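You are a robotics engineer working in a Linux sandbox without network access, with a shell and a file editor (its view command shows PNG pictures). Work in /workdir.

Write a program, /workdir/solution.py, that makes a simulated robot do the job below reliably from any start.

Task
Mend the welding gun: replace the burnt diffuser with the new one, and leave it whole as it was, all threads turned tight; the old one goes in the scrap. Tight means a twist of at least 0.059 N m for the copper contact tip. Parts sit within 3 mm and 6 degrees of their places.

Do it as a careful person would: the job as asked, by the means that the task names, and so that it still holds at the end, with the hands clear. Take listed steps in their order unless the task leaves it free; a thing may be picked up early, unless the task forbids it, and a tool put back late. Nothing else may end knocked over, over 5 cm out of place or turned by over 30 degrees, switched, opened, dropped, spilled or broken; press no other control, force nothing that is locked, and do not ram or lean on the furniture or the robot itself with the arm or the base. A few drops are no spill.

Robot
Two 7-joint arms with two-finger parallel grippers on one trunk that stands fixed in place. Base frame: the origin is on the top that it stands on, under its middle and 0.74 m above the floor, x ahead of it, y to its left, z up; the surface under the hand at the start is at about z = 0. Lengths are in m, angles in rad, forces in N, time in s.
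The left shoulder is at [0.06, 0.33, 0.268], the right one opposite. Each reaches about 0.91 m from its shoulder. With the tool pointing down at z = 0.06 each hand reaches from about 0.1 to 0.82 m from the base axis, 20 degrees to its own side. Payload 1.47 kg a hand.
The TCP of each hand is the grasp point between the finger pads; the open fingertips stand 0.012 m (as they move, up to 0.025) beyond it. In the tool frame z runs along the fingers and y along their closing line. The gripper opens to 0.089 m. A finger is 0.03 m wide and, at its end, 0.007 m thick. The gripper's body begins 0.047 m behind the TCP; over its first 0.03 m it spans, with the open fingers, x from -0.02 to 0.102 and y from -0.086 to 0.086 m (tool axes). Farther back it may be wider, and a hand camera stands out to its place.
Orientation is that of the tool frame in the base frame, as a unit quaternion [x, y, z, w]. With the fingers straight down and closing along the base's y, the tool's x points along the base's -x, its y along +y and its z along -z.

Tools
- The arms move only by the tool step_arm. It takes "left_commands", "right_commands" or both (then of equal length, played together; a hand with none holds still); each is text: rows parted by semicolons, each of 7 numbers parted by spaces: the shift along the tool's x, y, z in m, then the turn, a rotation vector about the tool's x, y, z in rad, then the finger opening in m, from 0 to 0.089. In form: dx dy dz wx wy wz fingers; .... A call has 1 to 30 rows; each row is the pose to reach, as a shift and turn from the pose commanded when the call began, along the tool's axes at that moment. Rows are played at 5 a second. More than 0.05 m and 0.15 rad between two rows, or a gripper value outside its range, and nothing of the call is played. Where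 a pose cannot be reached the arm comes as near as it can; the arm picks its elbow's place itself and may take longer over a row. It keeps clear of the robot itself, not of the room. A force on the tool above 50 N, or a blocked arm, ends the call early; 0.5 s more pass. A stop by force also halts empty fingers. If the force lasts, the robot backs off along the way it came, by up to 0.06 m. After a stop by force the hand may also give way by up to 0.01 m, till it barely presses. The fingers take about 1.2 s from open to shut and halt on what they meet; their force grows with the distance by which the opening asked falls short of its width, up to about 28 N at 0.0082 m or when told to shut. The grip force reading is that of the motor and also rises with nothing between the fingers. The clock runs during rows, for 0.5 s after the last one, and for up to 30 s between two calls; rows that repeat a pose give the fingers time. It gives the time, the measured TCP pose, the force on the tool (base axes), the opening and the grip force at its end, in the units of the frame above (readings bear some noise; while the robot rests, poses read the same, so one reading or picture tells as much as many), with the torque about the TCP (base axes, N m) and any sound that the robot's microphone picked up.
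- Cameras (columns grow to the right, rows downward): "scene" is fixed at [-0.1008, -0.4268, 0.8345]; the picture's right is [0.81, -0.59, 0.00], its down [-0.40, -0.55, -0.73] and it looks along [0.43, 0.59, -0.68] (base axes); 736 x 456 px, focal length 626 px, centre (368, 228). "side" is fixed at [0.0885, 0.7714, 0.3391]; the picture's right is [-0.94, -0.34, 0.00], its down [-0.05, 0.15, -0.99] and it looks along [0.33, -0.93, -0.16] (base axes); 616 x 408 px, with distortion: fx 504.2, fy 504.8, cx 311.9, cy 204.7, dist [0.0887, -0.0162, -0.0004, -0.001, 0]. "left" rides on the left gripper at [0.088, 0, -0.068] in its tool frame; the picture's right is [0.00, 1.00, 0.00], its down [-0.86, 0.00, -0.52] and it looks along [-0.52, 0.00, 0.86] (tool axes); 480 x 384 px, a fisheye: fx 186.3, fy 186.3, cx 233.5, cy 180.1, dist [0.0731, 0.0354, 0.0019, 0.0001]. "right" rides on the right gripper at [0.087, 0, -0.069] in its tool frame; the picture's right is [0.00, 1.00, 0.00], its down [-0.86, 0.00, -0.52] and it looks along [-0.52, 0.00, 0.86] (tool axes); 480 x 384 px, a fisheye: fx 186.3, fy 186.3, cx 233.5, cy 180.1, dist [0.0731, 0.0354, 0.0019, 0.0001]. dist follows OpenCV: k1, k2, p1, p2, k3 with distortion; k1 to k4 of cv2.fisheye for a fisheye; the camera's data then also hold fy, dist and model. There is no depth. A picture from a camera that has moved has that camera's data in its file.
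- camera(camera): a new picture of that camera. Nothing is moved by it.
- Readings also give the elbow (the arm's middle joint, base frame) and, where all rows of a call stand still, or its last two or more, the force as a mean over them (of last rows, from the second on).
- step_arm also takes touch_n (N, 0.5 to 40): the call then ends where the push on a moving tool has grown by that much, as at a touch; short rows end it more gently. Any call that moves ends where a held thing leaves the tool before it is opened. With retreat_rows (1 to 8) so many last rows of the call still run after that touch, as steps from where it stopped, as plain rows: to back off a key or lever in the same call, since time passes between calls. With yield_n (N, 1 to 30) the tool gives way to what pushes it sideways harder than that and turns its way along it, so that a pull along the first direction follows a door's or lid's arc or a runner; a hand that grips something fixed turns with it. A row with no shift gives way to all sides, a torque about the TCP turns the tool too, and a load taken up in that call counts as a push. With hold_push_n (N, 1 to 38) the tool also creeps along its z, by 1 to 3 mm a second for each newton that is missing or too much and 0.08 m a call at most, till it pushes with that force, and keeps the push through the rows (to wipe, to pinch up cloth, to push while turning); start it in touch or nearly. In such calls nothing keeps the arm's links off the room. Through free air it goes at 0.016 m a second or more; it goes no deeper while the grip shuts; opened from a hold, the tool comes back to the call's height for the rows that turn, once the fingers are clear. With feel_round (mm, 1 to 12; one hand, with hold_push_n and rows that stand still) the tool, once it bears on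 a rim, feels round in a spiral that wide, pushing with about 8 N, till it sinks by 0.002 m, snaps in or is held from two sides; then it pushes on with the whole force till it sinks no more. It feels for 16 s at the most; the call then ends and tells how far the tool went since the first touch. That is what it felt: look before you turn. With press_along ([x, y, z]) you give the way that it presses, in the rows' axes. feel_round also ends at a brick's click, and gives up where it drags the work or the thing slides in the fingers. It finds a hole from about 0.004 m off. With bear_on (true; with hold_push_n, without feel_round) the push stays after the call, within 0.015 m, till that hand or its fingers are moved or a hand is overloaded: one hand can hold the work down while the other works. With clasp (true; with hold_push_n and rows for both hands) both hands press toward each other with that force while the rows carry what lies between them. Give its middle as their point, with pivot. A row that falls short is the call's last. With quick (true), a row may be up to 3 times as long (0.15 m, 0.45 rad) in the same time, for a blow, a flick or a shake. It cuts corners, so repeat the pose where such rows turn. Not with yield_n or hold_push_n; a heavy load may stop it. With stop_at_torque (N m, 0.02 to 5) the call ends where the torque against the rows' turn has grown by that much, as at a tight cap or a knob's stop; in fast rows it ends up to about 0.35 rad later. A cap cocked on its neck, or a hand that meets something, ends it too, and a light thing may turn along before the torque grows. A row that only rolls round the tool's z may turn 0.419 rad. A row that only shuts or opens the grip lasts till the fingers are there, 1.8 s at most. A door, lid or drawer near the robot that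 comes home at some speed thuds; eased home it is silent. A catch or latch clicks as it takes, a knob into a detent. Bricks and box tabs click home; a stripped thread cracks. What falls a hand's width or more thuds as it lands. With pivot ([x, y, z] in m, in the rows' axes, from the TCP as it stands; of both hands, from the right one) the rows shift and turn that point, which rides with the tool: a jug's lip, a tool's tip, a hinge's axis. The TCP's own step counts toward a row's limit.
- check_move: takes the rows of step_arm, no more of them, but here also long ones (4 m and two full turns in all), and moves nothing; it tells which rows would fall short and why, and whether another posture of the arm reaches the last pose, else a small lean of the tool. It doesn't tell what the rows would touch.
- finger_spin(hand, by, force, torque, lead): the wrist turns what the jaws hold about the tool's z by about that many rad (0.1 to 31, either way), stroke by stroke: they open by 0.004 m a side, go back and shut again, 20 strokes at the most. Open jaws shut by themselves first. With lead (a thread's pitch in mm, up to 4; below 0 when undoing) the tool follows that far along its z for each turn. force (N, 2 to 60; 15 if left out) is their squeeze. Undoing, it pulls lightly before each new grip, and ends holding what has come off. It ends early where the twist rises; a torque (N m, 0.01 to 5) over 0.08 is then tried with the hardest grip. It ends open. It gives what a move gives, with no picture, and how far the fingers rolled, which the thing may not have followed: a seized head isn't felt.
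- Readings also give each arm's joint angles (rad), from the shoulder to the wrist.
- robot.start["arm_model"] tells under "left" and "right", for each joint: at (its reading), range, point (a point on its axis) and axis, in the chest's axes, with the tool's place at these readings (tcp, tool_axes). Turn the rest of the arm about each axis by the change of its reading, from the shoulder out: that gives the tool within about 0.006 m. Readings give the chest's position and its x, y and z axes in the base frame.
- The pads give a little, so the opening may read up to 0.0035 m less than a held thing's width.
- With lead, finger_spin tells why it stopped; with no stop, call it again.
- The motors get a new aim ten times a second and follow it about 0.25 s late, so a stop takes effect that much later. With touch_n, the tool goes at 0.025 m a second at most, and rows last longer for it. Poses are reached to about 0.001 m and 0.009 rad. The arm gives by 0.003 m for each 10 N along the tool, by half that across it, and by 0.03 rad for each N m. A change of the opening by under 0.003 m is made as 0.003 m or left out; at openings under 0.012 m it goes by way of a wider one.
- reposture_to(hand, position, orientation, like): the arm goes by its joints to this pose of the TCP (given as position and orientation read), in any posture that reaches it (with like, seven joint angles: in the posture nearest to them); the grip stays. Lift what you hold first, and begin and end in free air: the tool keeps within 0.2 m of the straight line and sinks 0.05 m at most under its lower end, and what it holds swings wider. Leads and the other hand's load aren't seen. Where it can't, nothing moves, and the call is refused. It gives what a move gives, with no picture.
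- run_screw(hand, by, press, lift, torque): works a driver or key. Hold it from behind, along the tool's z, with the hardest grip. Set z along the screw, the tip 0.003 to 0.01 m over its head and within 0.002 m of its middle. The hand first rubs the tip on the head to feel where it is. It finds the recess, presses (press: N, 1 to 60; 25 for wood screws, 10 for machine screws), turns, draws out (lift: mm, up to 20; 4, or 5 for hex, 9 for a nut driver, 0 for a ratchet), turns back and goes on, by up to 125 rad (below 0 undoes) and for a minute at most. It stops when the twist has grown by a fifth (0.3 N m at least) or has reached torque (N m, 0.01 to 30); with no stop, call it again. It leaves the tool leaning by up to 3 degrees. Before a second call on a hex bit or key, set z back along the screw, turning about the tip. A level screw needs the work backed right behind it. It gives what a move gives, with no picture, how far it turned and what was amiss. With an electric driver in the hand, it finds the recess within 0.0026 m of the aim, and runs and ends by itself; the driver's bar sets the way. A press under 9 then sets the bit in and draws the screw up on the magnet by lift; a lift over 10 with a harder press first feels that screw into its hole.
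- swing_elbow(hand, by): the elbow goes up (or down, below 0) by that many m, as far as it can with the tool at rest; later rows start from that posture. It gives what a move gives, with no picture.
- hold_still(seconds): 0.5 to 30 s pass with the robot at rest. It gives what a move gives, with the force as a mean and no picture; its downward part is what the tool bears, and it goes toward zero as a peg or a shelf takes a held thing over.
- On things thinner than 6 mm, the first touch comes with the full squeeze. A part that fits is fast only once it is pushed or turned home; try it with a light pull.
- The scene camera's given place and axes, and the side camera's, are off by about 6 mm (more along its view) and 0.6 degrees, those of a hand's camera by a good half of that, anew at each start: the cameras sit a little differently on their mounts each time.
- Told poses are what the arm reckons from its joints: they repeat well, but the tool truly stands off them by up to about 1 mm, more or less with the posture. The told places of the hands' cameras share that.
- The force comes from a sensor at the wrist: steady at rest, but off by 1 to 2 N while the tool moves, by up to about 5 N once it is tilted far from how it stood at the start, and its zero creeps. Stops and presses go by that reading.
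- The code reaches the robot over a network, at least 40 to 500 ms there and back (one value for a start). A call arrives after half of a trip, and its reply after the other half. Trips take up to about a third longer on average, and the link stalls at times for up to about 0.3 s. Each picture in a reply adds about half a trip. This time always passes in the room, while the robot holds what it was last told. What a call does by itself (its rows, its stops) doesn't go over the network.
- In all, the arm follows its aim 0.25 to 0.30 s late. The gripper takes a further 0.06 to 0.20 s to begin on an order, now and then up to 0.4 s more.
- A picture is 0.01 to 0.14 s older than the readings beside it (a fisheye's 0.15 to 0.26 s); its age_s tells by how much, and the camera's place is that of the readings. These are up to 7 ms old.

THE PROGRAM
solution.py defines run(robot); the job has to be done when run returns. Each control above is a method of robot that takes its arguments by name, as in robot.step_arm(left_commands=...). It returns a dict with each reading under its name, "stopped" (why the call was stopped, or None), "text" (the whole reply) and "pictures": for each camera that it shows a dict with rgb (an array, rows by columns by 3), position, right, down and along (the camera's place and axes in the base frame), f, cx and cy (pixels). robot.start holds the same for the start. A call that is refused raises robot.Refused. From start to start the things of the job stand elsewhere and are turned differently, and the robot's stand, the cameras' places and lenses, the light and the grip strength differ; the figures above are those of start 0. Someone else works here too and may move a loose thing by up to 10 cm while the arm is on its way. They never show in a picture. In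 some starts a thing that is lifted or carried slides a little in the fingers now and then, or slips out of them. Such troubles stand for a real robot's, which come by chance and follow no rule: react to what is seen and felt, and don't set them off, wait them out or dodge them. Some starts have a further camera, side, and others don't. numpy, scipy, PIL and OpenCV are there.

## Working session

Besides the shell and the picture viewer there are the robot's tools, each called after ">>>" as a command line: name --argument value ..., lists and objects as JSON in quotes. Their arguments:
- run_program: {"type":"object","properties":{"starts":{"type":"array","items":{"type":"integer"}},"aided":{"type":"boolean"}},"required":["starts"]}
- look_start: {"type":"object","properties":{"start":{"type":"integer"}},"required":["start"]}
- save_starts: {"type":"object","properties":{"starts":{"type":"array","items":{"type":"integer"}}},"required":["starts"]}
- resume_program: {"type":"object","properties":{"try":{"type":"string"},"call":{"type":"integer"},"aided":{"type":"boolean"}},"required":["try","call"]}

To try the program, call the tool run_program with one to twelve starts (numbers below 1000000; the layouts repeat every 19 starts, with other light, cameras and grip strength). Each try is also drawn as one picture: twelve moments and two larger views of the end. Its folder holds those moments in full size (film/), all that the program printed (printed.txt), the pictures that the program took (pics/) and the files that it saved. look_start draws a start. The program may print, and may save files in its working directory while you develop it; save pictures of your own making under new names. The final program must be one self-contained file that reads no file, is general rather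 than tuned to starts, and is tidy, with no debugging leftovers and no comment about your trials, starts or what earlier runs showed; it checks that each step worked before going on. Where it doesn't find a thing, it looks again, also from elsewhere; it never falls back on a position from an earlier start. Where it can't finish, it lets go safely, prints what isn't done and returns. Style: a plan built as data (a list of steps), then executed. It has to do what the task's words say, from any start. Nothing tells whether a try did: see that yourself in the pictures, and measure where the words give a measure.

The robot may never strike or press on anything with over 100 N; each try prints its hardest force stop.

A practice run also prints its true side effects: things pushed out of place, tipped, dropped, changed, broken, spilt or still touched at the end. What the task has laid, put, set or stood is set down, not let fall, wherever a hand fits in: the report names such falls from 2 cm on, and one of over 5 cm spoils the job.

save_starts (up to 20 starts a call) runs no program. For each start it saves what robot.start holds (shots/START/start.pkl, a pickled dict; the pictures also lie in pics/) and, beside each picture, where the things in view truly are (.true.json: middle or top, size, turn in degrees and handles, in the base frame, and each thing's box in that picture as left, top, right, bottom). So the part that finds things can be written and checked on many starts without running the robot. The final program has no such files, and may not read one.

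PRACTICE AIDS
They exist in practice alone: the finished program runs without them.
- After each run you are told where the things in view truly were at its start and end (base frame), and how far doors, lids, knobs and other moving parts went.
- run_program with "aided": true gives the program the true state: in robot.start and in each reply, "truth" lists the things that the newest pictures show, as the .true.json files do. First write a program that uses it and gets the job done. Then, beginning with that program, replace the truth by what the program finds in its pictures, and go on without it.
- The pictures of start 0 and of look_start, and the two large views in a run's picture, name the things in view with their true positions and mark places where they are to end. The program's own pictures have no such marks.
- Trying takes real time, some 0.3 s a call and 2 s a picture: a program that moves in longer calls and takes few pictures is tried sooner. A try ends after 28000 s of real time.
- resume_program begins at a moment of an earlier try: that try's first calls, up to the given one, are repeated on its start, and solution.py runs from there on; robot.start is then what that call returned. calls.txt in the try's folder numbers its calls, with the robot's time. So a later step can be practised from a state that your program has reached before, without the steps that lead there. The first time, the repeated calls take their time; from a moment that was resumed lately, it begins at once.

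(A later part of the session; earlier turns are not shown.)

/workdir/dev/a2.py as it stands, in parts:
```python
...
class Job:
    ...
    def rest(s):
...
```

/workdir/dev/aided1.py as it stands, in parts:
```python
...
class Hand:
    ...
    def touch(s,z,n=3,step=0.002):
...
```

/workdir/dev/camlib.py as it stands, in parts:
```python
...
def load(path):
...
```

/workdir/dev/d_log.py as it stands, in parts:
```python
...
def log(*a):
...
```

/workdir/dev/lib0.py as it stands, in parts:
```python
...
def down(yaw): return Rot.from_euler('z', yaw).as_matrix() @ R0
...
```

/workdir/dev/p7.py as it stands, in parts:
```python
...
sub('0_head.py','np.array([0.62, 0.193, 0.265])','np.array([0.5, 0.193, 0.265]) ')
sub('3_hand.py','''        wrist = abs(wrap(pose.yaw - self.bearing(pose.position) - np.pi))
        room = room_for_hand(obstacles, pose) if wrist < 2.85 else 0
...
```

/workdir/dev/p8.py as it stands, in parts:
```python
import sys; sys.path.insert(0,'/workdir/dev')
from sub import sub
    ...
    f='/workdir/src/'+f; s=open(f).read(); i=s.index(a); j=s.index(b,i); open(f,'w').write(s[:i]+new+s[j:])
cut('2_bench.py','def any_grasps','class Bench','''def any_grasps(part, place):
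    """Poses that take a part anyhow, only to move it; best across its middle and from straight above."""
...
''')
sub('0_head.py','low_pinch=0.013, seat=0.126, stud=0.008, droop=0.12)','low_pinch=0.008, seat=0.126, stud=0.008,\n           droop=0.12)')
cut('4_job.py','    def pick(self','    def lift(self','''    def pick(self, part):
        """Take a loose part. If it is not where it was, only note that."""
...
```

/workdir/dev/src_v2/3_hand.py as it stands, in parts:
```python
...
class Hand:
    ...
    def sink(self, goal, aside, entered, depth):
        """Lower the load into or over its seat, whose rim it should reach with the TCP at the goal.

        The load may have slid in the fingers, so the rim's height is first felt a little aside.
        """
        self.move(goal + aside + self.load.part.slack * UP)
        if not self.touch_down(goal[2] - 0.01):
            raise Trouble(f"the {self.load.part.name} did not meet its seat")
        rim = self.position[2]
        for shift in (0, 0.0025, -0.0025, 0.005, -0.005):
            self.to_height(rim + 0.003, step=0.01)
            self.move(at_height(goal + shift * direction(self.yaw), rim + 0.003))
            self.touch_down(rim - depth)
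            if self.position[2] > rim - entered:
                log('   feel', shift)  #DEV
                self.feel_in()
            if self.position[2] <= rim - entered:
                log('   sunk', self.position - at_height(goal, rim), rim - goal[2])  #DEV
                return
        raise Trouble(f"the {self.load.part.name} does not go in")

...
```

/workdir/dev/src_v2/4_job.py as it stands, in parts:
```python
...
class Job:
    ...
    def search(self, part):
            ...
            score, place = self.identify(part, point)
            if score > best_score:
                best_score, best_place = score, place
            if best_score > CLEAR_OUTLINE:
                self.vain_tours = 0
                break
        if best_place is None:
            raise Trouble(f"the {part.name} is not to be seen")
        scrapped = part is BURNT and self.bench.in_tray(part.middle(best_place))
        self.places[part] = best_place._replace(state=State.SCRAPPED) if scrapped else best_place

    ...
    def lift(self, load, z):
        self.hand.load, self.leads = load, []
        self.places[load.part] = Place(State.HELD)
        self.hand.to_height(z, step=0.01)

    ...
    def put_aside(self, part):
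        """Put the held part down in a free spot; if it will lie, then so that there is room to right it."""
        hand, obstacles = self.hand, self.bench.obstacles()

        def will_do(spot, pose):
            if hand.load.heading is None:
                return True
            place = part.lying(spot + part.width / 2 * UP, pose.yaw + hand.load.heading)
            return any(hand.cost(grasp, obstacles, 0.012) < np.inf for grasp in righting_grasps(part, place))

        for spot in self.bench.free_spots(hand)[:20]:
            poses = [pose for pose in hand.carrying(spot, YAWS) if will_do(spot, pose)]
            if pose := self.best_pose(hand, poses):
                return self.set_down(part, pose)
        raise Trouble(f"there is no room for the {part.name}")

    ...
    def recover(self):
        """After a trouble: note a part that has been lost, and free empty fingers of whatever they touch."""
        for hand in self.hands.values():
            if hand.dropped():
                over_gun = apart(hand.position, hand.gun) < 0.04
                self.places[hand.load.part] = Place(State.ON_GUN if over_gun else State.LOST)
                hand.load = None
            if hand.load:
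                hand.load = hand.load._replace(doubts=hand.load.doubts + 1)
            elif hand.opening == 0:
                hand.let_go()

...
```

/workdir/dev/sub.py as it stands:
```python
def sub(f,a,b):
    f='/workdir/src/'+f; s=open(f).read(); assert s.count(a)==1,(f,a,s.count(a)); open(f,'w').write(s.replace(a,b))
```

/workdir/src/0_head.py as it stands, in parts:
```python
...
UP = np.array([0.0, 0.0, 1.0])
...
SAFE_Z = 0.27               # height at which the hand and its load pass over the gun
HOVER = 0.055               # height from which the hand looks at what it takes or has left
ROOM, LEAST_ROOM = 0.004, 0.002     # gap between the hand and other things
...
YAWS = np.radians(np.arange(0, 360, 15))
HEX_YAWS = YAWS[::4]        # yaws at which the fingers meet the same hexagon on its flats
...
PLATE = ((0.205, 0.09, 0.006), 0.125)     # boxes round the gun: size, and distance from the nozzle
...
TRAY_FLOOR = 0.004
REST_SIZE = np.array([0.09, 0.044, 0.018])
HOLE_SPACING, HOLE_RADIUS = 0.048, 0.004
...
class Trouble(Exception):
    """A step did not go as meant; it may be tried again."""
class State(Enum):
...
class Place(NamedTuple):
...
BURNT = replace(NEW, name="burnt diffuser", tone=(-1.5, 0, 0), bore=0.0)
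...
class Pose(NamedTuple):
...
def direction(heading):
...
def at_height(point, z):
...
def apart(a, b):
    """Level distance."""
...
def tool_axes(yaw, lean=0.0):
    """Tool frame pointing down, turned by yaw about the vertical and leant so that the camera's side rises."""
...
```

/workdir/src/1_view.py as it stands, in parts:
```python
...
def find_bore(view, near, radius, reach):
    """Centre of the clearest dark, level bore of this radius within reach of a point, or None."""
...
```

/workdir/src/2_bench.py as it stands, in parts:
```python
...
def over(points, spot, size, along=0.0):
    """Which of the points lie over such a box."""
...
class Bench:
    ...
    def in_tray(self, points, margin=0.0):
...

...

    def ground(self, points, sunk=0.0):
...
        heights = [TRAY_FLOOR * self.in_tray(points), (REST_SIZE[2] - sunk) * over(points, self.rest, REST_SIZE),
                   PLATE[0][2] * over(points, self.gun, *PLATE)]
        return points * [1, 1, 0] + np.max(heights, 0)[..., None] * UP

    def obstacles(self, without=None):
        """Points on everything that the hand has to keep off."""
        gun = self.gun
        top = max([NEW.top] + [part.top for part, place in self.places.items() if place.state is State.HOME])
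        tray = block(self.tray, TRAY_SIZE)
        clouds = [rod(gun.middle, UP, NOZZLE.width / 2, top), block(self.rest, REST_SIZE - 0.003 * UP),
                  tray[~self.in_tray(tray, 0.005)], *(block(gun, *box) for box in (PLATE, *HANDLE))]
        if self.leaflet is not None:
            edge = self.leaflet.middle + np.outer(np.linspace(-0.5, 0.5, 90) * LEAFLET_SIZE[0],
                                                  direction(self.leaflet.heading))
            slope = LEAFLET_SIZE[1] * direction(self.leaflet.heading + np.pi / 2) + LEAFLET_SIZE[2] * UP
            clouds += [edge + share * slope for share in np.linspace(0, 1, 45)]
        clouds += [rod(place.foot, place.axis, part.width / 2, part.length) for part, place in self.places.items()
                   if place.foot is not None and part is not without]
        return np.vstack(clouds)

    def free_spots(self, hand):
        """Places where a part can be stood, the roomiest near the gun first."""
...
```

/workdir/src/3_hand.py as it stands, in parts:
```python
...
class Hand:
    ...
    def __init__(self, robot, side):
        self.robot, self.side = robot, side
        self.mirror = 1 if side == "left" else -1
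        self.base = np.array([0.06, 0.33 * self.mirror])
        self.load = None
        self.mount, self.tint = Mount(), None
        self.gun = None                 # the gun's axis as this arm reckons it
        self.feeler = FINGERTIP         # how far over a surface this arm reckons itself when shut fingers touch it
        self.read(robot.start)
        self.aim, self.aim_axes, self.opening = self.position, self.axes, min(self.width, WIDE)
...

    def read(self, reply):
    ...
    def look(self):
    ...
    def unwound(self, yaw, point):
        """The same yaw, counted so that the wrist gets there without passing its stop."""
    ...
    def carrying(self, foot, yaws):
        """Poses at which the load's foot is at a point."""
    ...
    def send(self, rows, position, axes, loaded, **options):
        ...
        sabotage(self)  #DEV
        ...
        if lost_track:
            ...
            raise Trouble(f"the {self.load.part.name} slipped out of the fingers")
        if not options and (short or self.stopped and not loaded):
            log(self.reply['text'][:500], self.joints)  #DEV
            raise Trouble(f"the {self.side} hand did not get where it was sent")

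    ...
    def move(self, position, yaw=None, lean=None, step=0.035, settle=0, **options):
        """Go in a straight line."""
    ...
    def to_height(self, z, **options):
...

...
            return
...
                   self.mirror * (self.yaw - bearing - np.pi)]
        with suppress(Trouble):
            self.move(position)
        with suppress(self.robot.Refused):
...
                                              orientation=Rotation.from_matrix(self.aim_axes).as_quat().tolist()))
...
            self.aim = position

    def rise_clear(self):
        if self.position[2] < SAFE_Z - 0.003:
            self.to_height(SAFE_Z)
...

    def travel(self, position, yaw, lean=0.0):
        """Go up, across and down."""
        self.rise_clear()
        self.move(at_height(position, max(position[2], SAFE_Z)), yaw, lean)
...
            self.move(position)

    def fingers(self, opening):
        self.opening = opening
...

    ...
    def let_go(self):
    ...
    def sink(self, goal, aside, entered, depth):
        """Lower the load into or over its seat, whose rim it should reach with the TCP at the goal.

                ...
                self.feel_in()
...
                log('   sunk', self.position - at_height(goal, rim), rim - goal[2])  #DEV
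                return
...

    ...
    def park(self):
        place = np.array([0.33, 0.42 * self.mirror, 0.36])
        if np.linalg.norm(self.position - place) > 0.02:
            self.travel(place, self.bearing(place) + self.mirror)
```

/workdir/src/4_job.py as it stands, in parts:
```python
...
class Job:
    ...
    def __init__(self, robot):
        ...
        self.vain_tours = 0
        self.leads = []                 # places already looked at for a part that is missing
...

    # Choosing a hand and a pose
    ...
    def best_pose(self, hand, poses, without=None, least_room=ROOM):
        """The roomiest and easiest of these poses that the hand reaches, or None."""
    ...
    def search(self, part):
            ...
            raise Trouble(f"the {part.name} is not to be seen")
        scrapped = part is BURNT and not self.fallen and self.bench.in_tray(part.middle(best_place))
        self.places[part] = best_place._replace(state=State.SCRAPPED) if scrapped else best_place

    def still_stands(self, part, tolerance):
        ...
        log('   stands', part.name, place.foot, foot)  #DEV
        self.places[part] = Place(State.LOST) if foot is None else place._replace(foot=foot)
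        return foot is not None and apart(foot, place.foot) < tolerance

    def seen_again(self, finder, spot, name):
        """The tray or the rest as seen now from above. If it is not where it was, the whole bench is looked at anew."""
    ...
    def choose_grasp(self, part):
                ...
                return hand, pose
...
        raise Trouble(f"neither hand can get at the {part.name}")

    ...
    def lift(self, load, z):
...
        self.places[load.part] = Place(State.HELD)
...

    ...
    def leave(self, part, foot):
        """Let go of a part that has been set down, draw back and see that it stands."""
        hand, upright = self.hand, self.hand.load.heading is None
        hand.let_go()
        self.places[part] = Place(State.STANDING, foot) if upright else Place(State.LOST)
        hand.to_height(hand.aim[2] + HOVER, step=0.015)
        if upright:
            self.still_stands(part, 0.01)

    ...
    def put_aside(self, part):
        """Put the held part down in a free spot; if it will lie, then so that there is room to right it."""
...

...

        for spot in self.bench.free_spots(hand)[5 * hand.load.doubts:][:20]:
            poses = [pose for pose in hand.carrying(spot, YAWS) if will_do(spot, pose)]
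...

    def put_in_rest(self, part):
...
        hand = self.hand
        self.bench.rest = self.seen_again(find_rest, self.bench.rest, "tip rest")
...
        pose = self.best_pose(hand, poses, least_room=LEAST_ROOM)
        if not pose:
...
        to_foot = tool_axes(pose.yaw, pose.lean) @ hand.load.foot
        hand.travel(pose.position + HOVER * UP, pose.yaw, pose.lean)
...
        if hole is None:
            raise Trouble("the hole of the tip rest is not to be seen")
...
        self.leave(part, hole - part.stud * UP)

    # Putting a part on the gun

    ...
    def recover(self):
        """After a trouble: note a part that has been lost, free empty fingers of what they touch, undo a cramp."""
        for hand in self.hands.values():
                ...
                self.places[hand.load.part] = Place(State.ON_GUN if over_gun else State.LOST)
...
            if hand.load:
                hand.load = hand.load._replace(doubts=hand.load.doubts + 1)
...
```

```bash
cd /workdir; cat > dev/p9.py <<'E'
import sys; sys.path.insert(0,'/workdir/dev')
from sub import sub
def cut(f,a,b,new):
    f='/workdir/src/'+f; s=open(f).read(); i=s.index(a); j=s.index(b,i); open(f,'w').write(s[:i]+new+s[j:])
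cut('3_hand.py','    def rise_clear','    def fingers','''    def straighten(self, swing):
        """High over the bench, bring back an elbow that has swung aside so far, or a wrist that has turned over."""
        if self.position[2] < 0.2 or abs(self.joints[2]) < swing and self.joints[5] > 0:
            return
        log('   reposture', self.joints, self.lean)  #DEV
        position, bearing = at_height(self.aim, max(self.aim[2], SAFE_Z + 0.03)), self.bearing(self.aim)
        upright = [-self.mirror * bearing, self.joints[1], 0, self.joints[3], 0, abs(self.joints[5]),
                   self.mirror * (self.yaw - bearing - np.pi)]
        with suppress(Trouble):
            self.move(position)
        with suppress(self.robot.Refused):
            self.read(self.robot.reposture_to(hand=self.side, position=position.tolist(), like=upright,
                                              orientation=Rotation.from_matrix(self.aim_axes).as_quat().tolist()))
            log('      now', self.joints)  #DEV
            self.aim = position

    def rise_clear(self):
        if self.position[2] < SAFE_Z - 0.003:
            self.to_height(SAFE_Z)
        self.straighten(0.5 + abs(self.lean))

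    def travel(self, position, yaw, lean=0.0):
        """Go up, across and down."""
        self.rise_clear()
        self.move(at_height(position, max(position[2], SAFE_Z)), yaw, lean)
        self.straighten(1.2)
        if self.aim[2] > position[2] + 0.002:
            self.move(position)

''')
sub('3_hand.py','''            if self.position[2] <= rim - entered:
''','''            if self.position[2] <= rim - entered and apart(self.position, goal) < 0.008:
''')
cut('2_bench.py','    def ground','    def obstacles','''    def holes(self):
        """The mouths of the two holes in the tip rest."""
        along = HOLE_SPACING / 2 * direction(self.rest.heading)
        return [at_height(self.rest.middle + end * along, REST_SIZE[2]) for end in (-1, 1)]

    def ground(self, points, sunk=0.0):
        """The points moved onto what lies under them; at a hole of the tip rest they are sunk by so much."""
        sunk = sunk * sum(apart(points, hole) < HOLE_RADIUS for hole in self.holes())
        heights = [TRAY_FLOOR * self.in_tray(points), (REST_SIZE[2] - sunk) * over(points, self.rest, REST_SIZE),
                   PLATE[0][2] * over(points, self.gun, *PLATE)]
        return points * [1, 1, 0] + np.max(heights, 0)[..., None] * UP

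''')
cut('4_job.py','    def put_in_rest','    # Putting a part on the gun','''    def put_in_rest(self, part):
        """Sink the tip's stud into one of the holes of its rest; without room there, stand it on the bench."""
        hand = self.hand
        self.bench.rest = self.seen_again(find_rest, self.bench.rest, "tip rest")
        poses = [pose for hole in self.bench.holes()
                 for pose in hand.carrying(hole - part.stud * UP, YAWS if hand.load.lean else HEX_YAWS)]
        pose = self.best_pose(hand, poses, least_room=LEAST_ROOM)
        if not pose:
            return self.put_aside(part)
        to_foot = tool_axes(pose.yaw, pose.lean) @ hand.load.foot
        hand.travel(pose.position + HOVER * UP, pose.yaw, pose.lean)
        hole = find_bore(hand.look(), pose.position + to_foot + part.stud * UP, HOLE_RADIUS, 0.014)
        if hole is None:
            raise Trouble("the hole of the tip rest is not to be seen")
        hand.sink(hole - to_foot, (self.bench.rest.middle - hole) * [0.5, 0.5, 0], entered=0.005, depth=0.012)
        self.leave(part, hole - part.stud * UP)

''')
sub('4_job.py','self.bench.free_spots(hand)[:20]:','self.bench.free_spots(hand)[5 * hand.load.doubts:][:20]:')
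sub('4_job.py','''        self.leads = []                 # places already looked at for a part that is missing
''','''        self.leads = []                 # places already looked at for a part that is missing
        self.fallen = False             # a part has slipped out and has yet to be taken up again
''')
sub('4_job.py','scrapped = part is BURNT and self.bench','scrapped = part is BURNT and not self.fallen and self.bench')
sub('4_job.py','''        self.places[part] = Place(State.LOST)
        raise Trouble(f"neither''','''        self.places[part], self.fallen = Place(State.LOST), False
        raise Trouble(f"neither''')
sub('4_job.py','self.hand.load, self.leads = load, []','self.hand.load, self.leads, self.fallen = load, [], False')
sub('4_job.py','''                hand.load = None
            if hand.load:''','''                hand.load, self.fallen = None, True
            if hand.load:''')
sub('4_job.py','''                hand.let_go()

    def give_up''','''                hand.let_go()
            hand.straighten(1.2)

    def give_up''')
sub('4_job.py','note a part that has been lost, and free empty fingers of whatever they touch.','note a part that has been lost, free empty fingers of what they touch, undo a cramp.')
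E
python3 dev/p9.py; sed -i 's/^SEED=.*/SEED=3; DROPPED=[(NOZZLE,5,1),(TIP,5,1),(BURNT,3,1),(NEW,2,1)]/' dev/x5.py; dev/build.sh dev dev/x5.py
```

```text
1410 solution.py
```

>>> run_program --starts '[77,85,89,90,91,92,93,94]' --aided true

```text
start 77: the program ran to its end; ended at 1854 s after 1343 calls; force stops 0; side effects: diffuser burnt was dropped, not set down; picture: runs/042_start77/film.png
truly, at the start (base frame, m): new diffuser middle [0.086, -0.052, 0.01], turned 109.0 degrees; copper contact tip middle [0.225, 0.0, 0.146], turned -90.0 degrees; gas nozzle middle [0.225, 0.0, 0.134], turned -90.0 degrees; scrap top [0.11, 0.102, 0.004], turned -88.0 degrees; leaflet middle [0.526, -0.012, 0.133], turned -84.0 degrees; tip rest middle [0.33, -0.15, 0.009], turned -90.0 degrees; scrap tray middle [0.11, 0.102, 0.013], turned -88.0 degrees
truly, at the end (base frame, m): new diffuser middle [0.086, -0.052, 0.01], turned 109.0 degrees; copper contact tip middle [0.33, -0.127, 0.03], turned 90.0 degrees; gas nozzle middle [0.29, 0.079, 0.036], turned 48.0 degrees; burnt diffuser middle [0.173, -0.006, 0.009], turned -80.0 degrees; scrap top [0.11, 0.102, 0.004], turned -88.0 degrees; welding wire carton middle [0.59, -0.46, 0.03], turned -94.0 degrees; tip dip tin middle [0.61, 0.4, 0.028], turned -78.0 degrees; tip rest middle [0.33, -0.15, 0.009], turned -90.0 degrees
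While trying to pull the gas nozzle off and stand it aside: the gas nozzle slipped out of the fingers.
While trying to lift the burnt diffuser off and put it in the scrap: the burnt diffuser slipped out of the fingers.
While trying to lift the burnt diffuser off and put it in the scrap: the burnt diffuser is not on the gun.
While trying to lift the burnt diffuser off and put it in the scrap: the burnt diffuser is not to be seen.
While trying to lift the burnt diffuser off and put it in the scrap: the burnt diffuser is not to be seen.
While trying to lift the burnt diffuser off and put it in the scrap: neither hand can get at the burnt diffuser.
While trying to lift the burnt diffuser off and put it in the scrap: neither hand can get at the burnt diffuser.
While trying to lift the burnt diffuser off and put it in the scrap: the burnt diffuser is not to be seen.
While trying to lift the burnt diffuser off and put it in the scrap: the burnt diffuser is not to be seen.
Not done: lift the burnt diffuser off and put it in the scrap; slip the new diffuser on; screw the contact tip in tight; push the gas nozzle home; draw the hands clear.

start 85: the program ran to its end; ended at 1166 s after 722 calls; force stops 0; side effects: diffuser burnt was dropped, not set down; picture: runs/042_start85/film.png
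truly, at the start (base frame, m): new diffuser middle [0.164, 0.067, 0.01], turned -38.0 degrees; copper contact tip middle [0.225, 0.0, 0.146], turned -90.0 degrees; gas nozzle middle [0.225, 0.0, 0.134], turned -90.0 degrees; scrap top [0.235, 0.25, 0.004], turned -90.0 degrees; leaflet middle [0.548, -0.075, 0.133], turned -78.0 degrees; tip rest middle [0.33, -0.15, 0.009], turned -90.0 degrees; scrap tray middle [0.235, 0.25, 0.013], turned -90.0 degrees
truly, at the end (base frame, m): new diffuser middle [0.225, 0.0, 0.124], turned 166.0 degrees; gas nozzle middle [0.225, 0.0, 0.134], turned -72.0 degrees; burnt diffuser middle [0.24, 0.251, 0.014], turned -43.0 degrees; scrap top [0.235, 0.25, 0.004], turned -90.0 degrees; scrap tray middle [0.235, 0.25, 0.013], turned -90.0 degrees; welding wire carton middle [0.59, -0.46, 0.03], turned -94.0 degrees; tip dip tin middle [0.61, 0.4, 0.028], turned -78.0 degrees; tip rest middle [0.33, -0.149, 0.009], turned -90.0 degrees
While trying to pull the gas nozzle off and stand it aside: the gas nozzle slipped out of the fingers.
While trying to unscrew the contact tip and stand it in its rest: the contact tip slipped out of the fingers.
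While trying to lift the burnt diffuser off and put it in the scrap: the burnt diffuser slipped out of the fingers.
While trying to slip the new diffuser on: the new diffuser slipped out of the fingers.
The gun is mended.

start 89: the program ran to its end; ended at 1266 s after 833 calls; force stops 0; side effects: contact tip on the floor; picture: runs/042_start89/film.png
truly, at the start (base frame, m): new diffuser middle [0.222, -0.118, 0.01], turned -120.0 degrees; copper contact tip middle [0.275, -0.15, 0.146], turned -90.0 degrees; gas nozzle middle [0.275, -0.15, 0.134], turned -90.0 degrees; scrap top [0.337, -0.033, 0.004], turned -155.0 degrees; scrap tray middle [0.337, -0.033, 0.013], turned -155.0 degrees; leaflet middle [0.544, -0.139, 0.133], turned -89.0 degrees; tip rest middle [0.38, -0.3, 0.009], turned -90.0 degrees; welding wire carton middle [0.64, -0.61, 0.03], turned -94.0 degrees
truly, at the end (base frame, m): new diffuser middle [0.222, -0.118, 0.01], turned -120.0 degrees; gas nozzle middle [0.152, -0.041, 0.036], turned -73.0 degrees; burnt diffuser middle [0.275, -0.15, 0.124], turned -90.0 degrees; scrap top [0.337, -0.033, 0.004], turned -155.0 degrees; tip rest middle [0.38, -0.3, 0.009], turned -90.0 degrees; leaflet middle [0.544, -0.139, 0.133], turned -89.0 degrees
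While trying to unscrew the contact tip and stand it in its rest: the contact tip slipped out of the fingers.
While trying to unscrew the contact tip and stand it in its rest: the contact tip is not on the gun.
While trying to unscrew the contact tip and stand it in its rest: the contact tip slipped out of the fingers.
While trying to unscrew the contact tip and stand it in its rest: the contact tip slipped out of the fingers.
While trying to unscrew the contact tip and stand it in its rest: the contact tip is not to be seen.
While trying to unscrew the contact tip and stand it in its rest: the left hand did not get where it was sent.
While trying to unscrew the contact tip and stand it in its rest: the contact tip is not to be seen.
While trying to unscrew the contact tip and stand it in its rest: the contact tip is not to be seen.
Not done: unscrew the contact tip and stand it in its rest; lift the burnt diffuser off and put it in the scrap; slip the new diffuser on; screw the contact tip in tight; push the gas nozzle home; draw the hands clear.

start 90: the program ran to its end; ended at 1356 s after 875 calls; force stops 0; side effects: diffuser burnt was dropped, not set down; picture: runs/042_start90/film.png
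truly, at the start (base frame, m): new diffuser middle [0.19, -0.001, 0.01], turned -6.0 degrees; copper contact tip middle [0.275, -0.05, 0.146], turned -90.0 degrees; gas nozzle middle [0.275, -0.05, 0.134], turned -90.0 degrees; scrap top [0.232, 0.155, 0.004], turned 84.0 degrees; tip rest middle [0.38, -0.2, 0.009], turned -90.0 degrees; leaflet middle [0.596, -0.107, 0.133], turned -83.0 degrees; scrap tray middle [0.232, 0.155, 0.013], turned 84.0 degrees
truly, at the end (base frame, m): 
While trying to pull the gas nozzle off and stand it aside: the gas nozzle slipped out of the fingers.
While trying to unscrew the contact tip and stand it in its rest: the contact tip slipped out of the fingers.
While trying to lift the burnt diffuser off and put it in the scrap: the burnt diffuser slipped out of the fingers.
While trying to slip the new diffuser on: the new diffuser slipped out of the fingers.
The gun is mended.

start 91: the program ran to its end; ended at 939 s after 603 calls; force stops 0; side effects: none; picture: runs/042_start91/film.png
truly, at the start (base frame, m): new diffuser middle [0.427, 0.065, 0.01], turned -167.0 degrees; gas nozzle middle [0.275, 0.05, 0.134], turned -90.0 degrees; scrap top [0.217, 0.168, 0.004], turned 144.0 degrees; scrap tray middle [0.217, 0.168, 0.013], turned 144.0 degrees; tip rest middle [0.38, -0.1, 0.009], turned -90.0 degrees; leaflet middle [0.626, -0.031, 0.133], turned -94.0 degrees
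truly, at the end (base frame, m): new diffuser middle [0.275, 0.05, 0.124], turned 167.0 degrees; gas nozzle middle [0.275, 0.05, 0.134], turned -60.0 degrees; burnt diffuser middle [0.218, 0.168, 0.014], turned -90.0 degrees; scrap top [0.217, 0.168, 0.004], turned 144.0 degrees; scrap tray middle [0.217, 0.168, 0.013], turned 144.0 degrees
While trying to pull the gas nozzle off and stand it aside: the gas nozzle slipped out of the fingers.
While trying to unscrew the contact tip and stand it in its rest: the contact tip slipped out of the fingers.
While trying to lift the burnt diffuser off and put it in the scrap: the burnt diffuser slipped out of the fingers.
While trying to slip the new diffuser on: the new diffuser slipped out of the fingers.
The gun is mended.

start 92: the program ran to its end; ended at 1066 s after 761 calls; force stops 0; side effects: none; picture: runs/042_start92/film.png
truly, at the start (base frame, m): new diffuser middle [0.307, 0.028, 0.01], turned 31.0 degrees; copper contact tip middle [0.275, -0.05, 0.146], turned -90.0 degrees; gas nozzle middle [0.275, -0.05, 0.134], turned -90.0 degrees; scrap top [0.163, 0.034, 0.004], turned 131.0 degrees; tip rest middle [0.38, -0.2, 0.009], turned -90.0 degrees; leaflet middle [0.582, -0.157, 0.133], turned -76.0 degrees
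truly, at the end (base frame, m): new diffuser middle [0.307, 0.028, 0.01], turned 31.0 degrees; copper contact tip middle [0.29, -0.049, 0.007], turned -106.0 degrees; gas nozzle middle [0.271, 0.139, 0.036], turned -30.0 degrees; burnt diffuser middle [0.275, -0.05, 0.124], turned -90.0 degrees; scrap top [0.163, 0.034, 0.004], turned 131.0 degrees; scrap tray middle [0.163, 0.034, 0.013], turned 131.0 degrees; tip rest middle [0.38, -0.2, 0.009], turned -90.0 degrees
While trying to unscrew the contact tip and stand it in its rest: the contact tip slipped out of the fingers.
While trying to unscrew the contact tip and stand it in its rest: the contact tip is not on the gun.
While trying to unscrew the contact tip and stand it in its rest: neither hand can get at the contact tip.
While trying to unscrew the contact tip and stand it in its rest: neither hand can get at the contact tip.
While trying to unscrew the contact tip and stand it in its rest: neither hand can get at the contact tip.
While trying to unscrew the contact tip and stand it in its rest: the contact tip is not to be seen.
While trying to unscrew the contact tip and stand it in its rest: the left hand met something on its way down.
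While trying to unscrew the contact tip and stand it in its rest: the left hand did not get where it was sent.
While trying to put things down safely: the left hand did not get where it was sent.
While trying to put things down safely: the left hand did not get where it was sent.
While trying to put things down safely: the left hand did not get where it was sent.
While trying to put things down safely: the left hand did not get where it was sent.
While trying to put things down safely: the left hand did not get where it was sent.
While trying to put things down safely: the left hand did not get where it was sent.
While trying to put things down safely: the left hand did not get where it was sent.
While trying to put things down safely: the left hand did not get where it was sent.
Not done: unscrew the contact tip and stand it in its rest; lift the burnt diffuser off and put it in the scrap; slip the new diffuser on; screw the contact tip in tight; push the gas nozzle home; draw the hands clear.

start 93: the program ran to its end; ended at 1681 s after 1264 calls; force stops 0; side effects: diffuser burnt was dropped, not set down; picture: runs/042_start93/film.png
truly, at the start (base frame, m): new diffuser middle [0.352, -0.073, 0.01], turned 40.0 degrees; copper contact tip middle [0.225, 0.0, 0.146], turned -90.0 degrees; gas nozzle middle [0.225, 0.0, 0.134], turned -90.0 degrees; scrap top [0.278, 0.092, 0.004], turned -85.0 degrees; leaflet middle [0.526, -0.109, 0.133], turned -101.0 degrees; tip rest middle [0.33, -0.15, 0.009], turned -90.0 degrees
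truly, at the end (base frame, m): new diffuser middle [0.225, 0.0, 0.124], turned 170.0 degrees; gas nozzle middle [0.225, 0.0, 0.134], turned 118.0 degrees; burnt diffuser middle [0.287, 0.091, 0.014], turned -165.0 degrees; scrap top [0.278, 0.092, 0.004], turned -85.0 degrees; welding wire carton middle [0.59, -0.46, 0.03], turned -94.0 degrees; tip dip tin middle [0.61, 0.4, 0.028], turned -78.0 degrees; tip rest middle [0.33, -0.151, 0.009], turned -91.0 degrees
While trying to unscrew the contact tip and stand it in its rest: the contact tip slipped out of the fingers.
While trying to lift the burnt diffuser off and put it in the scrap: the burnt diffuser slipped out of the fingers.
While trying to slip the new diffuser on: the new diffuser slipped out of the fingers.
While trying to push the gas nozzle home: the gas nozzle slipped out of the fingers.
While trying to push the gas nozzle home: neither hand can get at the gas nozzle.
While trying to push the gas nozzle home: the gas nozzle is not to be seen.
While trying to push the gas nozzle home: neither hand can get at the gas nozzle.
The gun is mended.

start 94: the program ran to its end; ended at 1885 s after 1254 calls; force stops 0; side effects: diffuser burnt was dropped, not set down; picture: runs/042_start94/film.png
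truly, at the start (base frame, m): new diffuser middle [0.125, 0.059, 0.01], turned -134.0 degrees; copper contact tip middle [0.275, 0.05, 0.146], turned -90.0 degrees; gas nozzle middle [0.275, 0.05, 0.134], turned -90.0 degrees; scrap top [0.331, 0.144, 0.004], turned 102.0 degrees; tip rest middle [0.38, -0.1, 0.009], turned -90.0 degrees; leaflet middle [0.608, -0.009, 0.133], turned -102.0 degrees; scrap tray middle [0.331, 0.144, 0.013], turned 102.0 degrees
truly, at the end (base frame, m): new diffuser middle [0.125, 0.059, 0.01], turned -134.0 degrees; copper contact tip middle [0.38, -0.125, 0.03], turned 151.0 degrees; gas nozzle middle [0.188, 0.14, 0.036], turned -60.0 degrees; scrap top [0.331, 0.144, 0.004], turned 102.0 degrees; scrap tray middle [0.331, 0.144, 0.013], turned 102.0 degrees
While trying to pull the gas nozzle off and stand it aside: the gas nozzle slipped out of the fingers.
While trying to unscrew the contact tip and stand it in its rest: the contact tip slipped out of the fingers.
While trying to lift the burnt diffuser off and put it in the scrap: the burnt diffuser slipped out of the fingers.
While trying to lift the burnt diffuser off and put it in the scrap: the burnt diffuser is not on the gun.
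While trying to lift the burnt diffuser off and put it in the scrap: the left hand met something on its way down.
While trying to lift the burnt diffuser off and put it in the scrap: the fingers missed the burnt diffuser.
While trying to lift the burnt diffuser off and put it in the scrap: the burnt diffuser is not to be seen.
While trying to lift the burnt diffuser off and put it in the scrap: neither hand can get at the burnt diffuser.
While trying to lift the burnt diffuser off and put it in the scrap: the burnt diffuser is not to be seen.
While trying to lift the burnt diffuser off and put it in the scrap: neither hand can get at the burnt diffuser.
Not done: lift the burnt diffuser off and put it in the scrap; slip the new diffuser on; screw the contact tip in tight; push the gas nozzle home; draw the hands clear.
```

```bash
cd /workdir; python3 dev/sumry.py 042 o | sed 's/\[left hand did not get where it was sent\]/[short]/g' | cut -c1-760; F='no reach|agreed|STEP|dip tin|carton|strain|bore|reposture|now|0.11 ?\]\), '; echo == 85; grep -v -E "$F" runs/042_start85/log.txt | grep -A24 'SABOTAGE burnt' | sed 's/np.float64//g' | cut -c1-170
```

```text
77(L1) 169.0 169.4 LOST c |noz !! [gas nozzle slip] LOST c o.88 LYING L-35 |noz L55 |tip s0.4/-0 |old !! [burnt diffuser slip] 134.2 [burnt diffuser is not on gun] LOST c o.6 o.63 c o.62 o.62 c o.49 o.49 c o.06 o.06 L32 LOST c o.07 o.04 c o.51 o.49 c o.11 o.08 c o.1 o.12 [burnt diffuser is not to be seen] LOST c o.51 o.49 c o.37 o.33 c NOPOSE66 NOPOSE6 c o.11 o.1 [burnt diffuser is not to be seen] LOST c o.57 o.48 c NOPOSE0 NOPOSE36 c o.07 o.03 c o.55 o.58 LYING NOPOSE800 NOPOSE92 [neither hand can get at burnt diffuser] LOST c o.07 o.07 c o.07 o.06 c o.59 o.5 c o.49 o.48 LYING NOPOSE0 NOPOSE0 [neither hand can get at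 burnt diffuser] LOST c o.37 o.43 c NOPOSE66 NOPOSE0 c o.17 o.18 c o.45 o.53 [burnt diffuser is not to be seen] LOST c o.06 o.07 c o.7 
85(L9) 170.7 169.5 LOST c !! [gas nozzle slip] 179.8 |noz |tip !! [contact tip slip] LOST c o.89 o.61 LYING L-35 |tip L62 s0.5/1 |old !! [burnt diffuser slip] LOST c o.98 o.95 LYING |old LOST c o.98 o.94 |dif !! [new diffuser slip] LOST c |dif f0 s1.0/0 134.3 |tip f0 s1.7/-0 T4.10/0.00 T4.10/0.01 T4.10/0.01 T4.11/0.01 T4.11/0.01 T4.11/0.02 T4.70/0.01 T4.70/0.00 T4.71/0.01 T4.71/0.01 T4.71/0.01 T4.71/0.01 T5.01/0.26 166.1 |noz 170.9 170.1
89(L13) 169.3 169.4 LOST c !! |noz |tip !! [contact tip slip] [contact tip is not on gun] LOST c o.94 o.64 LYING NOPOSE0 NOPOSE0 L32 |tip L32 LOST c o.87 o.44 LYING L-35 |tip NOPOSE44 [contact tip slip] LOST c o.86 o.39 LYING L55 |tip NOPOSE44 [contact tip slip] LOST c o.2 o.2 c o.08 o.09 c o.43 o.31 c o.11 o.13 [contact tip is not to be seen] LOST c o.32 o.19 c o.08 o.07 c o.44 o.34 c [short] LOST c o.19 o.23 c o.41 o.49 c o.39 o.32 c o.1 o.07 [contact tip is not to be seen] LOST c o.09 o.08 c o.11 o.08 c o.26 o.26 c o.35 o.45 [contact tip is not to be seen]
90(L14) 169.5 169.2 LOST c |noz !! [gas nozzle slip] LOST c o.91 LYING NOPOSE0 NOPOSE0 |noz LOST c o.9 LYING L-35 |noz L55 st8 |tip !! [contact tip slip] LOST c o.84 o.41 LYING NOPOSE0 NOPOSE0 L-32 |tip L-32 LOST c o.93 o.52 LYING L-35 |tip L62 s0.5/2 |old !! [burnt diffuser slip] LOST c o.98 o.99 o.0 o.99 |old LOST c o.99 o.99 !! [new diffuser slip] LOST c o.99 LYING L-35 |dif L55 LOST c |dif f0 s0.9/0 134.1 |tip s0.4/3 T4.31/0.29 166.2 |noz 171.4 169.9
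91(L15) 169.7 169.8 LOST c !! [gas nozzle slip] 180.7 |noz st8 |tip !! [contact tip slip] LOST c o.83 o.45 LYING L-35 |tip L62 s0.4/-0 !! [burnt diffuser slip] 134.1 |old !! [new diffuser slip] LOST c |dif s0.2/0 134.0 |tip f0 s1.8/1 T4.28/0.28 165.8 |noz 170.6 170.0
92(L16) 169.4 168.9 LOST c |noz |tip !! [contact tip slip] [contact tip is not on gun] LOST c o.87 o.64 LYING NOPOSE0 NOPOSE0 NOPOSE0 NOPOSE0 [neither hand can get at contact tip] LOST c o.88 o.67 LYING NOPOSE0 NOPOSE0 NOPOSE0 NOPOSE0 [neither hand can get at contact tip] LOST c o.37 o.32 c o.49 o.29 c o.2 o.3 c o.86 o.59 LYING NOPOSE0 NOPOSE0 NOPOSE0 NOPOSE0 [neither hand can get at contact tip] LOST c o.44 o.3 c o.42 o.27 c o.37 o.28 c o.47 o.27 [contact tip is not to be seen] LOST c o.4 o.35 c o.39 o.39 c o.08 o.1 c o.6 o.44 LYING L55 [left hand met something on its way down] LOST c o.3 o.23 c o.27 o.32 c NOPOSE66 [short] [short] [short] [short] [short] [short] [short] [short] [short]
93(L17) 170.0 169.5 LOST c |noz st8 |tip !! [contact tip slip] LOST c o.55 o.92 |old !! [burnt diffuser slip] LOST c o.83 o.71 LYING L-32 |old L-32 LOST c o.99 o.0 |dif !! [new diffuser slip] LOST c o.98 LYING NOPOSE0 NOPOSE0 |dif LOST c o.99 LYING L55 |dif L-35 |dif f0 s1.2/-0 133.9 |tip f0 s0.3/-0 T4.11/0.29 165.9 |noz !! [gas nozzle slip] LOST c o.57 LYING NOPOSE0 NOPOSE0 NOPOSE0 NOPOSE0 [neither hand can get at gas nozzle] LOST c o.52 c o.29 c o.39 c NOPOSE66 NOPOSE0 [gas nozzle is not to be seen] LOST c NOPOSE33 c o.73 c o.49 c o.42 LYING NOPOSE2 NOPOSE2 NOPOSE664 NOPOSE656 [neither hand can get at gas nozzle] LOST c o.55 c |noz 170.7 169.9
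94(L18) 170.3 169.4 LOST c |noz !! [gas nozzle slip] LOST c o.83 LYING L55 |noz L-35 st8 |tip !! [contact tip slip] LOST c o.88 o.54 LYING NOPOSE0 NOPOSE0 L32 |tip L32 LOST c o.9 o.43 LYING L-35 |tip L62 s0.2/1 !! [burnt diffuser slip] 134.2 [burnt diffuser is not on gun] LOST c o.71 o.65 c o.7 o.69 c o.42 o.36 LYING [left hand met something on its way down] LOST c o.55 o.44 c o.46 o.32 c o.46 o.18 c o.27 o.29 LYING [fingers missed burnt diffuser] LOST c o.19 o.19 c o.09 o.1 c NOPOSE66 c o.11 o.1 [burnt diffuser is not to be seen] LOST c o.72 o.76 c o.47 o.48 c o.3 o.26 c o.67 o.69 NOPOSE0 NOPOSE0 [neither hand can get at burnt diffuser] LOST c o.45 o.42 c o.14 o.13 c o.2 o.19 c o.2 o.2 [burnt diffuser is not to be seen] LOST c o.59 o.59 c NOPOSE66 N
== 85
SABOTAGE burnt diffuser [0.2358 0.249  0.2698] [0.236 0.249 0.19 ] 2 3
    left 585.0 [0.236  0.249  0.1893] 0.0 [0.  0.1 0.2] thud 
TROUBLE the burnt diffuser slipped out of the fingers
bring burnt diffuser LOST None t 586.5
         TRUE burnt diffuser [0.237, 0.249, 0.014] 0 -15.0
   candidate [0.238 0.252 0.012] 4.321884405612945
      outline burnt diffuser True [0.2383 0.2477 0.0135] [0.6095 0.7928 0.    ] 0.98
      outline burnt diffuser False [0.2383 0.2479 0.014 ] [0. 0. 1.] 0.95
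bring burnt diffuser LYING [0.2322 0.2398 0.0135] t 644.5
   pose left 704 (array([0.2383, 0.2477, 0.031 ]), (4.056990816987241), 0.0, (0.033), (-2.099885265458315)) 0.015241949899679327
   width burnt diffuser 0.0185
bring burnt diffuser HELD None t 663.6
   pose left 44 (array([0.236, 0.249, 0.19 ]), (3.9269908169872414), 0.0, 0.0185, (-0.0935000000000001)) 0.14256327644808833
         TRUE burnt diffuser [0.235, 0.249, 0.173] 0 -27.0
   again Spot(middle=array([0.236, 0.249, 0.   ]), heading=(1.5707963267948966)) Spot(middle=array([0.241, 0.251, 0.   ]), heading=(1.5707963267948966))
   pose left 64 (array([0.241, 0.251, 0.031]), (3.6651914291880923), 0.0, 0.035500000000000004, (-1.9869100306100425)) 0.02168006387211754
    left 679.8 [0.2412 0.251  0.0312] 0.0185 [-0.3  0.5  0.8] None stopped in row 12 (left hand): the force on the tool changed by as muc
bring burnt diffuser LOST None t 682.7
         TRUE burnt diffuser [0.24, 0.251, 0.014] 0 -43.0
   candidate [0.24  0.254 0.012] 4.243471139669418
      outline burnt diffuser True [0.242  0.2502 0.0135] [0.7428 0.6695 0.    ] 0.98
      outline burnt diffuser False [0.2415 0.2509 0.014 ] [0. 0. 1.] 0.94
bring burnt diffuser SCRAPPED [0.2346 0.2435 0.0135] t 738.6
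bring new diffuser STANDING [0.1641 0.0669 0.    ] t 738.6
   pose left 61 (array([0.1641, 0.0669, 0.029 ]), (2.8797932657906435), 0.0, 0.035, (-1.9345501530502127)) 0.022998640707732207
```

```bash
cd /workdir; F='no reach|agreed|STEP|dip tin|carton|strain|bore|_orient|_force|_moment|grip_w|elbow|^right_|^t:'; grep -v -E "$F" runs/042_start92/log.txt | grep -B9 -A12 -m1 'did not get' | sed 's/np.float64//g' | cut -c1-200; echo; grep -v -E "$F" runs/042_start89/log.txt | grep -B7 -A2 -m1 'did not get' | sed 's/np.float64//g' | cut -c1-200; echo; grep -E 'TRUE burnt|candidate' runs/042_start94/log.txt | sed -n '/TRUE burnt/,$p' | tail -28 | head -14 | cut -c1-100;  grep -E 'TRUE burnt' runs/042_start94/log.txt | tail -3; grep -A30 'SABOTAGE gas' runs/042_start93/log.txt | grep -E 'TRUE gas|candid|outline' | head -5
```

```text
      outline contact tip True [-0.053  -0.1041  0.007 ] [-0.1582 -0.9801 -0.1197] 0.27
      outline contact tip False [-0.0518 -0.1151  0.02  ] [0. 0. 1.] 0.32
   candidate [-0.028 -0.296  0.012] 1.2971145309507846
   reposture [0.656, 0.22, 1.354, 1.848, -0.223, 1.248, 2.606] 0.0
   pose left 66 None None
   reposture [0.644, 0.216, 1.382, 1.766, -0.218, 1.335, 2.601] 0.0
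left_position: [-0.0692, -0.0927, 0.3052]
left_joint angles: [0.082, 0.393, 1.984, 1.943, -0.363, 1.379, 2.499]
left hand out of reach, approached as far as the arm can: row 2 (row 2: the arm would meet the robot's body; short by 0.01 m and 0.035 rad)
TROUBLE the left hand did not get where it was sent
   reposture [0.082, 0.393, 1.984, 1.943, -0.363, 1.379, 2.499] 0.0003282977719711199
   reposture [0.082, 0.394, 1.983, 1.941, -0.363, 1.381, 2.499] 0.0003282977719711199
   reposture [0.082, 0.394, 1.983, 1.941, -0.363, 1.381, 2.499] 0.0003282977719711199
left_position: [-0.0686, -0.0924, 0.3052]
left_joint angles: [0.077, 0.396, 1.991, 1.946, -0.37, 1.375, 2.503]
left hand out of reach, approached as far as the arm can: row 1 (row 1: the arm would meet the robot's body; short by 0.034 m and 0.105 rad)
TROUBLE the left hand did not get where it was sent
   reposture [0.077, 0.396, 1.991, 1.946, -0.37, 1.375, 2.503] -0.0006565936077566726
   reposture [0.077, 0.396, 1.991, 1.946, -0.37, 1.375, 2.503] -0.0006565936077566726
   reposture [0.077, 0.396, 1.991, 1.946, -0.37, 1.375, 2.503] -0.0006565936077566726
left_position: [-0.0686, -0.0924, 0.3052]
left_joint angles: [0.077, 0.396, 1.991, 1.946, -0.37, 1.375, 2.503]

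      outline contact tip False [0.7065 0.2667 0.02  ] [0. 0. 1.] 0.34
   candidate [-0.028 -0.084  0.012] 1.2027885753661394
   pose left 63 (array([-0.028, -0.084,  0.11 ]), (2.6179938779914944), 0.0, 0.089, (-5.773820061220085)) 0.1277018857872943
left_position: [-0.0273, -0.0835, 0.1513]
left_joint angles: [3.053, -0.175, -1.251, 2.334, -0.215, 0.874, 1.421]
left hand out of reach, approached as far as the arm can: row 4 (row 4: the arm would meet the robot's body; short by 0.008 m and 0.0 rad)
r [3.053, -0.175, -1.251, 2.334, -0.215, 0.874, 1.421]
TROUBLE the left hand did not get where it was sent
bring contact tip LOST None t 997.8
   reposture [2.653, -0.269, -0.792, 2.112, -0.201, 1.223, 1.424] -0.0014136626056035267

         TRUE burnt diffuser [0.275, 0.05, 0.124] 0 -90.0
   candidate [0.16  0.142 0.012] 2.9054137051105493
   candidate [ 0.334 -0.048  0.012] 3.1284737497568127
   candidate [0.29  0.302 0.012] 2.7467374771833417
         TRUE burnt diffuser [0.202, 0.16, 0.009] 90 169.0
   candidate [0.204 0.142 0.012] 2.558868789672851
   candidate [ 0.382 -0.112  0.012] 1.4854529328644275
   candidate [0.202 0.266 0.012] 1.1034544914960862
   candidate [0.498 0.014 0.012] 2.464875498600304
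   candidate [0.494 0.076 0.012] 2.4409948797750984
   candidate [ 0.49  -0.074  0.012] 2.2593101829290387
   candidate [ 0.514 -0.362  0.012] 2.226055665164677
   candidate [0.052 0.086 0.012] 2.5588517658412457
   candidate [0.446 0.342 0.012] 2.421637538447976
         TRUE burnt diffuser [0.275, 0.05, 0.124] 0 -90.0
         TRUE burnt diffuser [0.202, 0.16, 0.009] 90 169.0
         TRUE gas nozzle [0.148, 0.068, 0.036] 0 -79.0
   candidate [0.286 0.09  0.012] 3.577294799685478
      outline gas nozzle True [0.2473 0.066  0.017 ] [ 0.0799 -0.9968  0.    ] 0.57
```

```bash
cd /workdir; cat > dev/p10.py <<'E'
import sys; sys.path.insert(0,'/workdir/dev')
from sub import sub
def cut(f,a,b,new):
    f='/workdir/src/'+f; s=open(f).read(); i=s.index(a); j=s.index(b,i); open(f,'w').write(s[:i]+new+s[j:])
sub('4_job.py','''        self.fallen = False             # a part has slipped out and has yet to be taken up again
''','')
sub('4_job.py','scrapped = part is BURNT and not self.fallen and self.bench','scrapped = part is BURNT and self.bench')
sub('4_job.py','self.places[part], self.fallen = Place(State.LOST), False','self.places[part] = Place(State.LOST)')
sub('4_job.py','self.hand.load, self.leads, self.fallen = load, [], False','self.hand.load, self.leads = load, []')
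sub('4_job.py','hand.load, self.fallen = None, True','hand.load = None')
sub('4_job.py','''            hand.straighten(1.2)
''','''            if hand.stuck and hand.position[2] > FREE_AIR:
                hand.swing_to(hand.parked)
''')
sub('4_job.py','note a part that has been lost, free empty fingers of what they touch, undo a cramp.','note a part that has been lost, open empty fingers, and get a stuck arm free.')
sub('4_job.py','''            if not pose:
                break
            hand.travel(pose.position, pose.yaw)
            found''','''            if not pose:
                raise Trouble(f"the {hand.side} hand cannot get over the {name}")
            hand.travel(pose.position, pose.yaw)
            found''')
cut('3_hand.py','    def straighten','    def rise_clear','''    def swing_to(self, pose):
        """Go by the joints to a pose, into the posture with the elbow up."""
        bearing, yaw = self.bearing(pose.position), self.unwound(pose.yaw, pose.position)
        axes = tool_axes(yaw, pose.lean)
        upright = [-self.mirror * bearing, self.joints[1], 0, self.joints[3], 0, abs(self.joints[5]),
                   self.mirror * (yaw - bearing - np.pi)]
        log('   reposture', self.joints, self.lean)  #DEV
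        with suppress(self.robot.Refused):
            self.read(self.robot.reposture_to(hand=self.side, position=pose.position.tolist(), like=upright,
                                              orientation=Rotation.from_matrix(axes).as_quat().tolist()))
            log('      now', self.joints)  #DEV
            self.aim, self.aim_axes, self.yaw, self.lean = pose.position, axes, yaw, pose.lean
            self.stuck = False

    def straighten(self, swing):
        """Bring back an elbow that has swung aside by so much, or a wrist that has turned over."""
        if abs(self.joints[2]) > swing or self.joints[5] < 0:
            self.to_height(max(self.aim[2], SAFE_Z + 0.03))
            self.swing_to(Pose(self.aim, self.yaw, self.lean))

''')
sub('3_hand.py','''        self.load = None
        self.mount''','''        waiting = np.array([0.33, 0.42 * self.mirror, 0.36])
        self.parked = Pose(waiting, self.bearing(waiting) + self.mirror)
        self.load, self.stuck = None, False
        self.mount''')
sub('3_hand.py','''        place = np.array([0.33, 0.42 * self.mirror, 0.36])
        if np.linalg.norm(self.position - place) > 0.02:
            self.travel(place, self.bearing(place) + self.mirror)
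''','''        if np.linalg.norm(self.position - self.parked.position) > 0.02:
            self.travel(self.parked.position, self.parked.yaw)
''')
sub('3_hand.py','''        if not options and (short or self.stopped and not loaded):
''','''        self.stuck = not options and short and not self.stopped
        if not options and (short or self.stopped and not loaded):
''')
sub('0_head.py','''HOVER = ''','''FREE_AIR = 0.22             # height from which an arm may be swung by its joints
HOVER = ''')
E
python3 dev/p10.py; dev/build.sh final; awk 'length>120{print FILENAME": "FNR": "length}' solution.py; python3 - <<'E'
import ast,re,collections
s=open('/workdir/solution.py').read(); t=ast.parse(s)
names=collections.Counter(re.findall(r'[A-Za-z_]\w*',s))
print([n.name for n in ast.walk(t) if isinstance(n,(ast.FunctionDef,ast.ClassDef)) and names[n.name]<2],[n for n,c in names.items() if c==1 and n.isupper()])
for f in ast.walk(t):
    if isinstance(f,ast.FunctionDef):
        st={n.id for n in ast.walk(f) if isinstance(n,ast.Name) and isinstance(n.ctx,ast.Store)}|{a.arg for a in f.args.args}; ld={n.id for n in ast.walk(f) if isinstance(n,ast.Name) and isinstance(n.ctx,ast.Load)}
        if st-ld-{'_'}: print(f.name,st-ld)
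print([a.asname or a.name for n in t.body if isinstance(n,(ast.Import,ast.ImportFrom)) for a in n.names if names[a.asname or a.name]<2])
E
sed -i 's/^SEED=.*/SEED=4; DROPPED=[(NOZZLE,5,1),(NEW,2,1)]/' dev/x5.py; dev/build.sh dev dev/x5.py
```

```text
1349 solution.py
['run'] ['ZY', 'INTER_CUBIC', 'INTER_NEAREST']
find_rest {'green'}
find_leaflet {'green'}
[]
1417 solution.py
```

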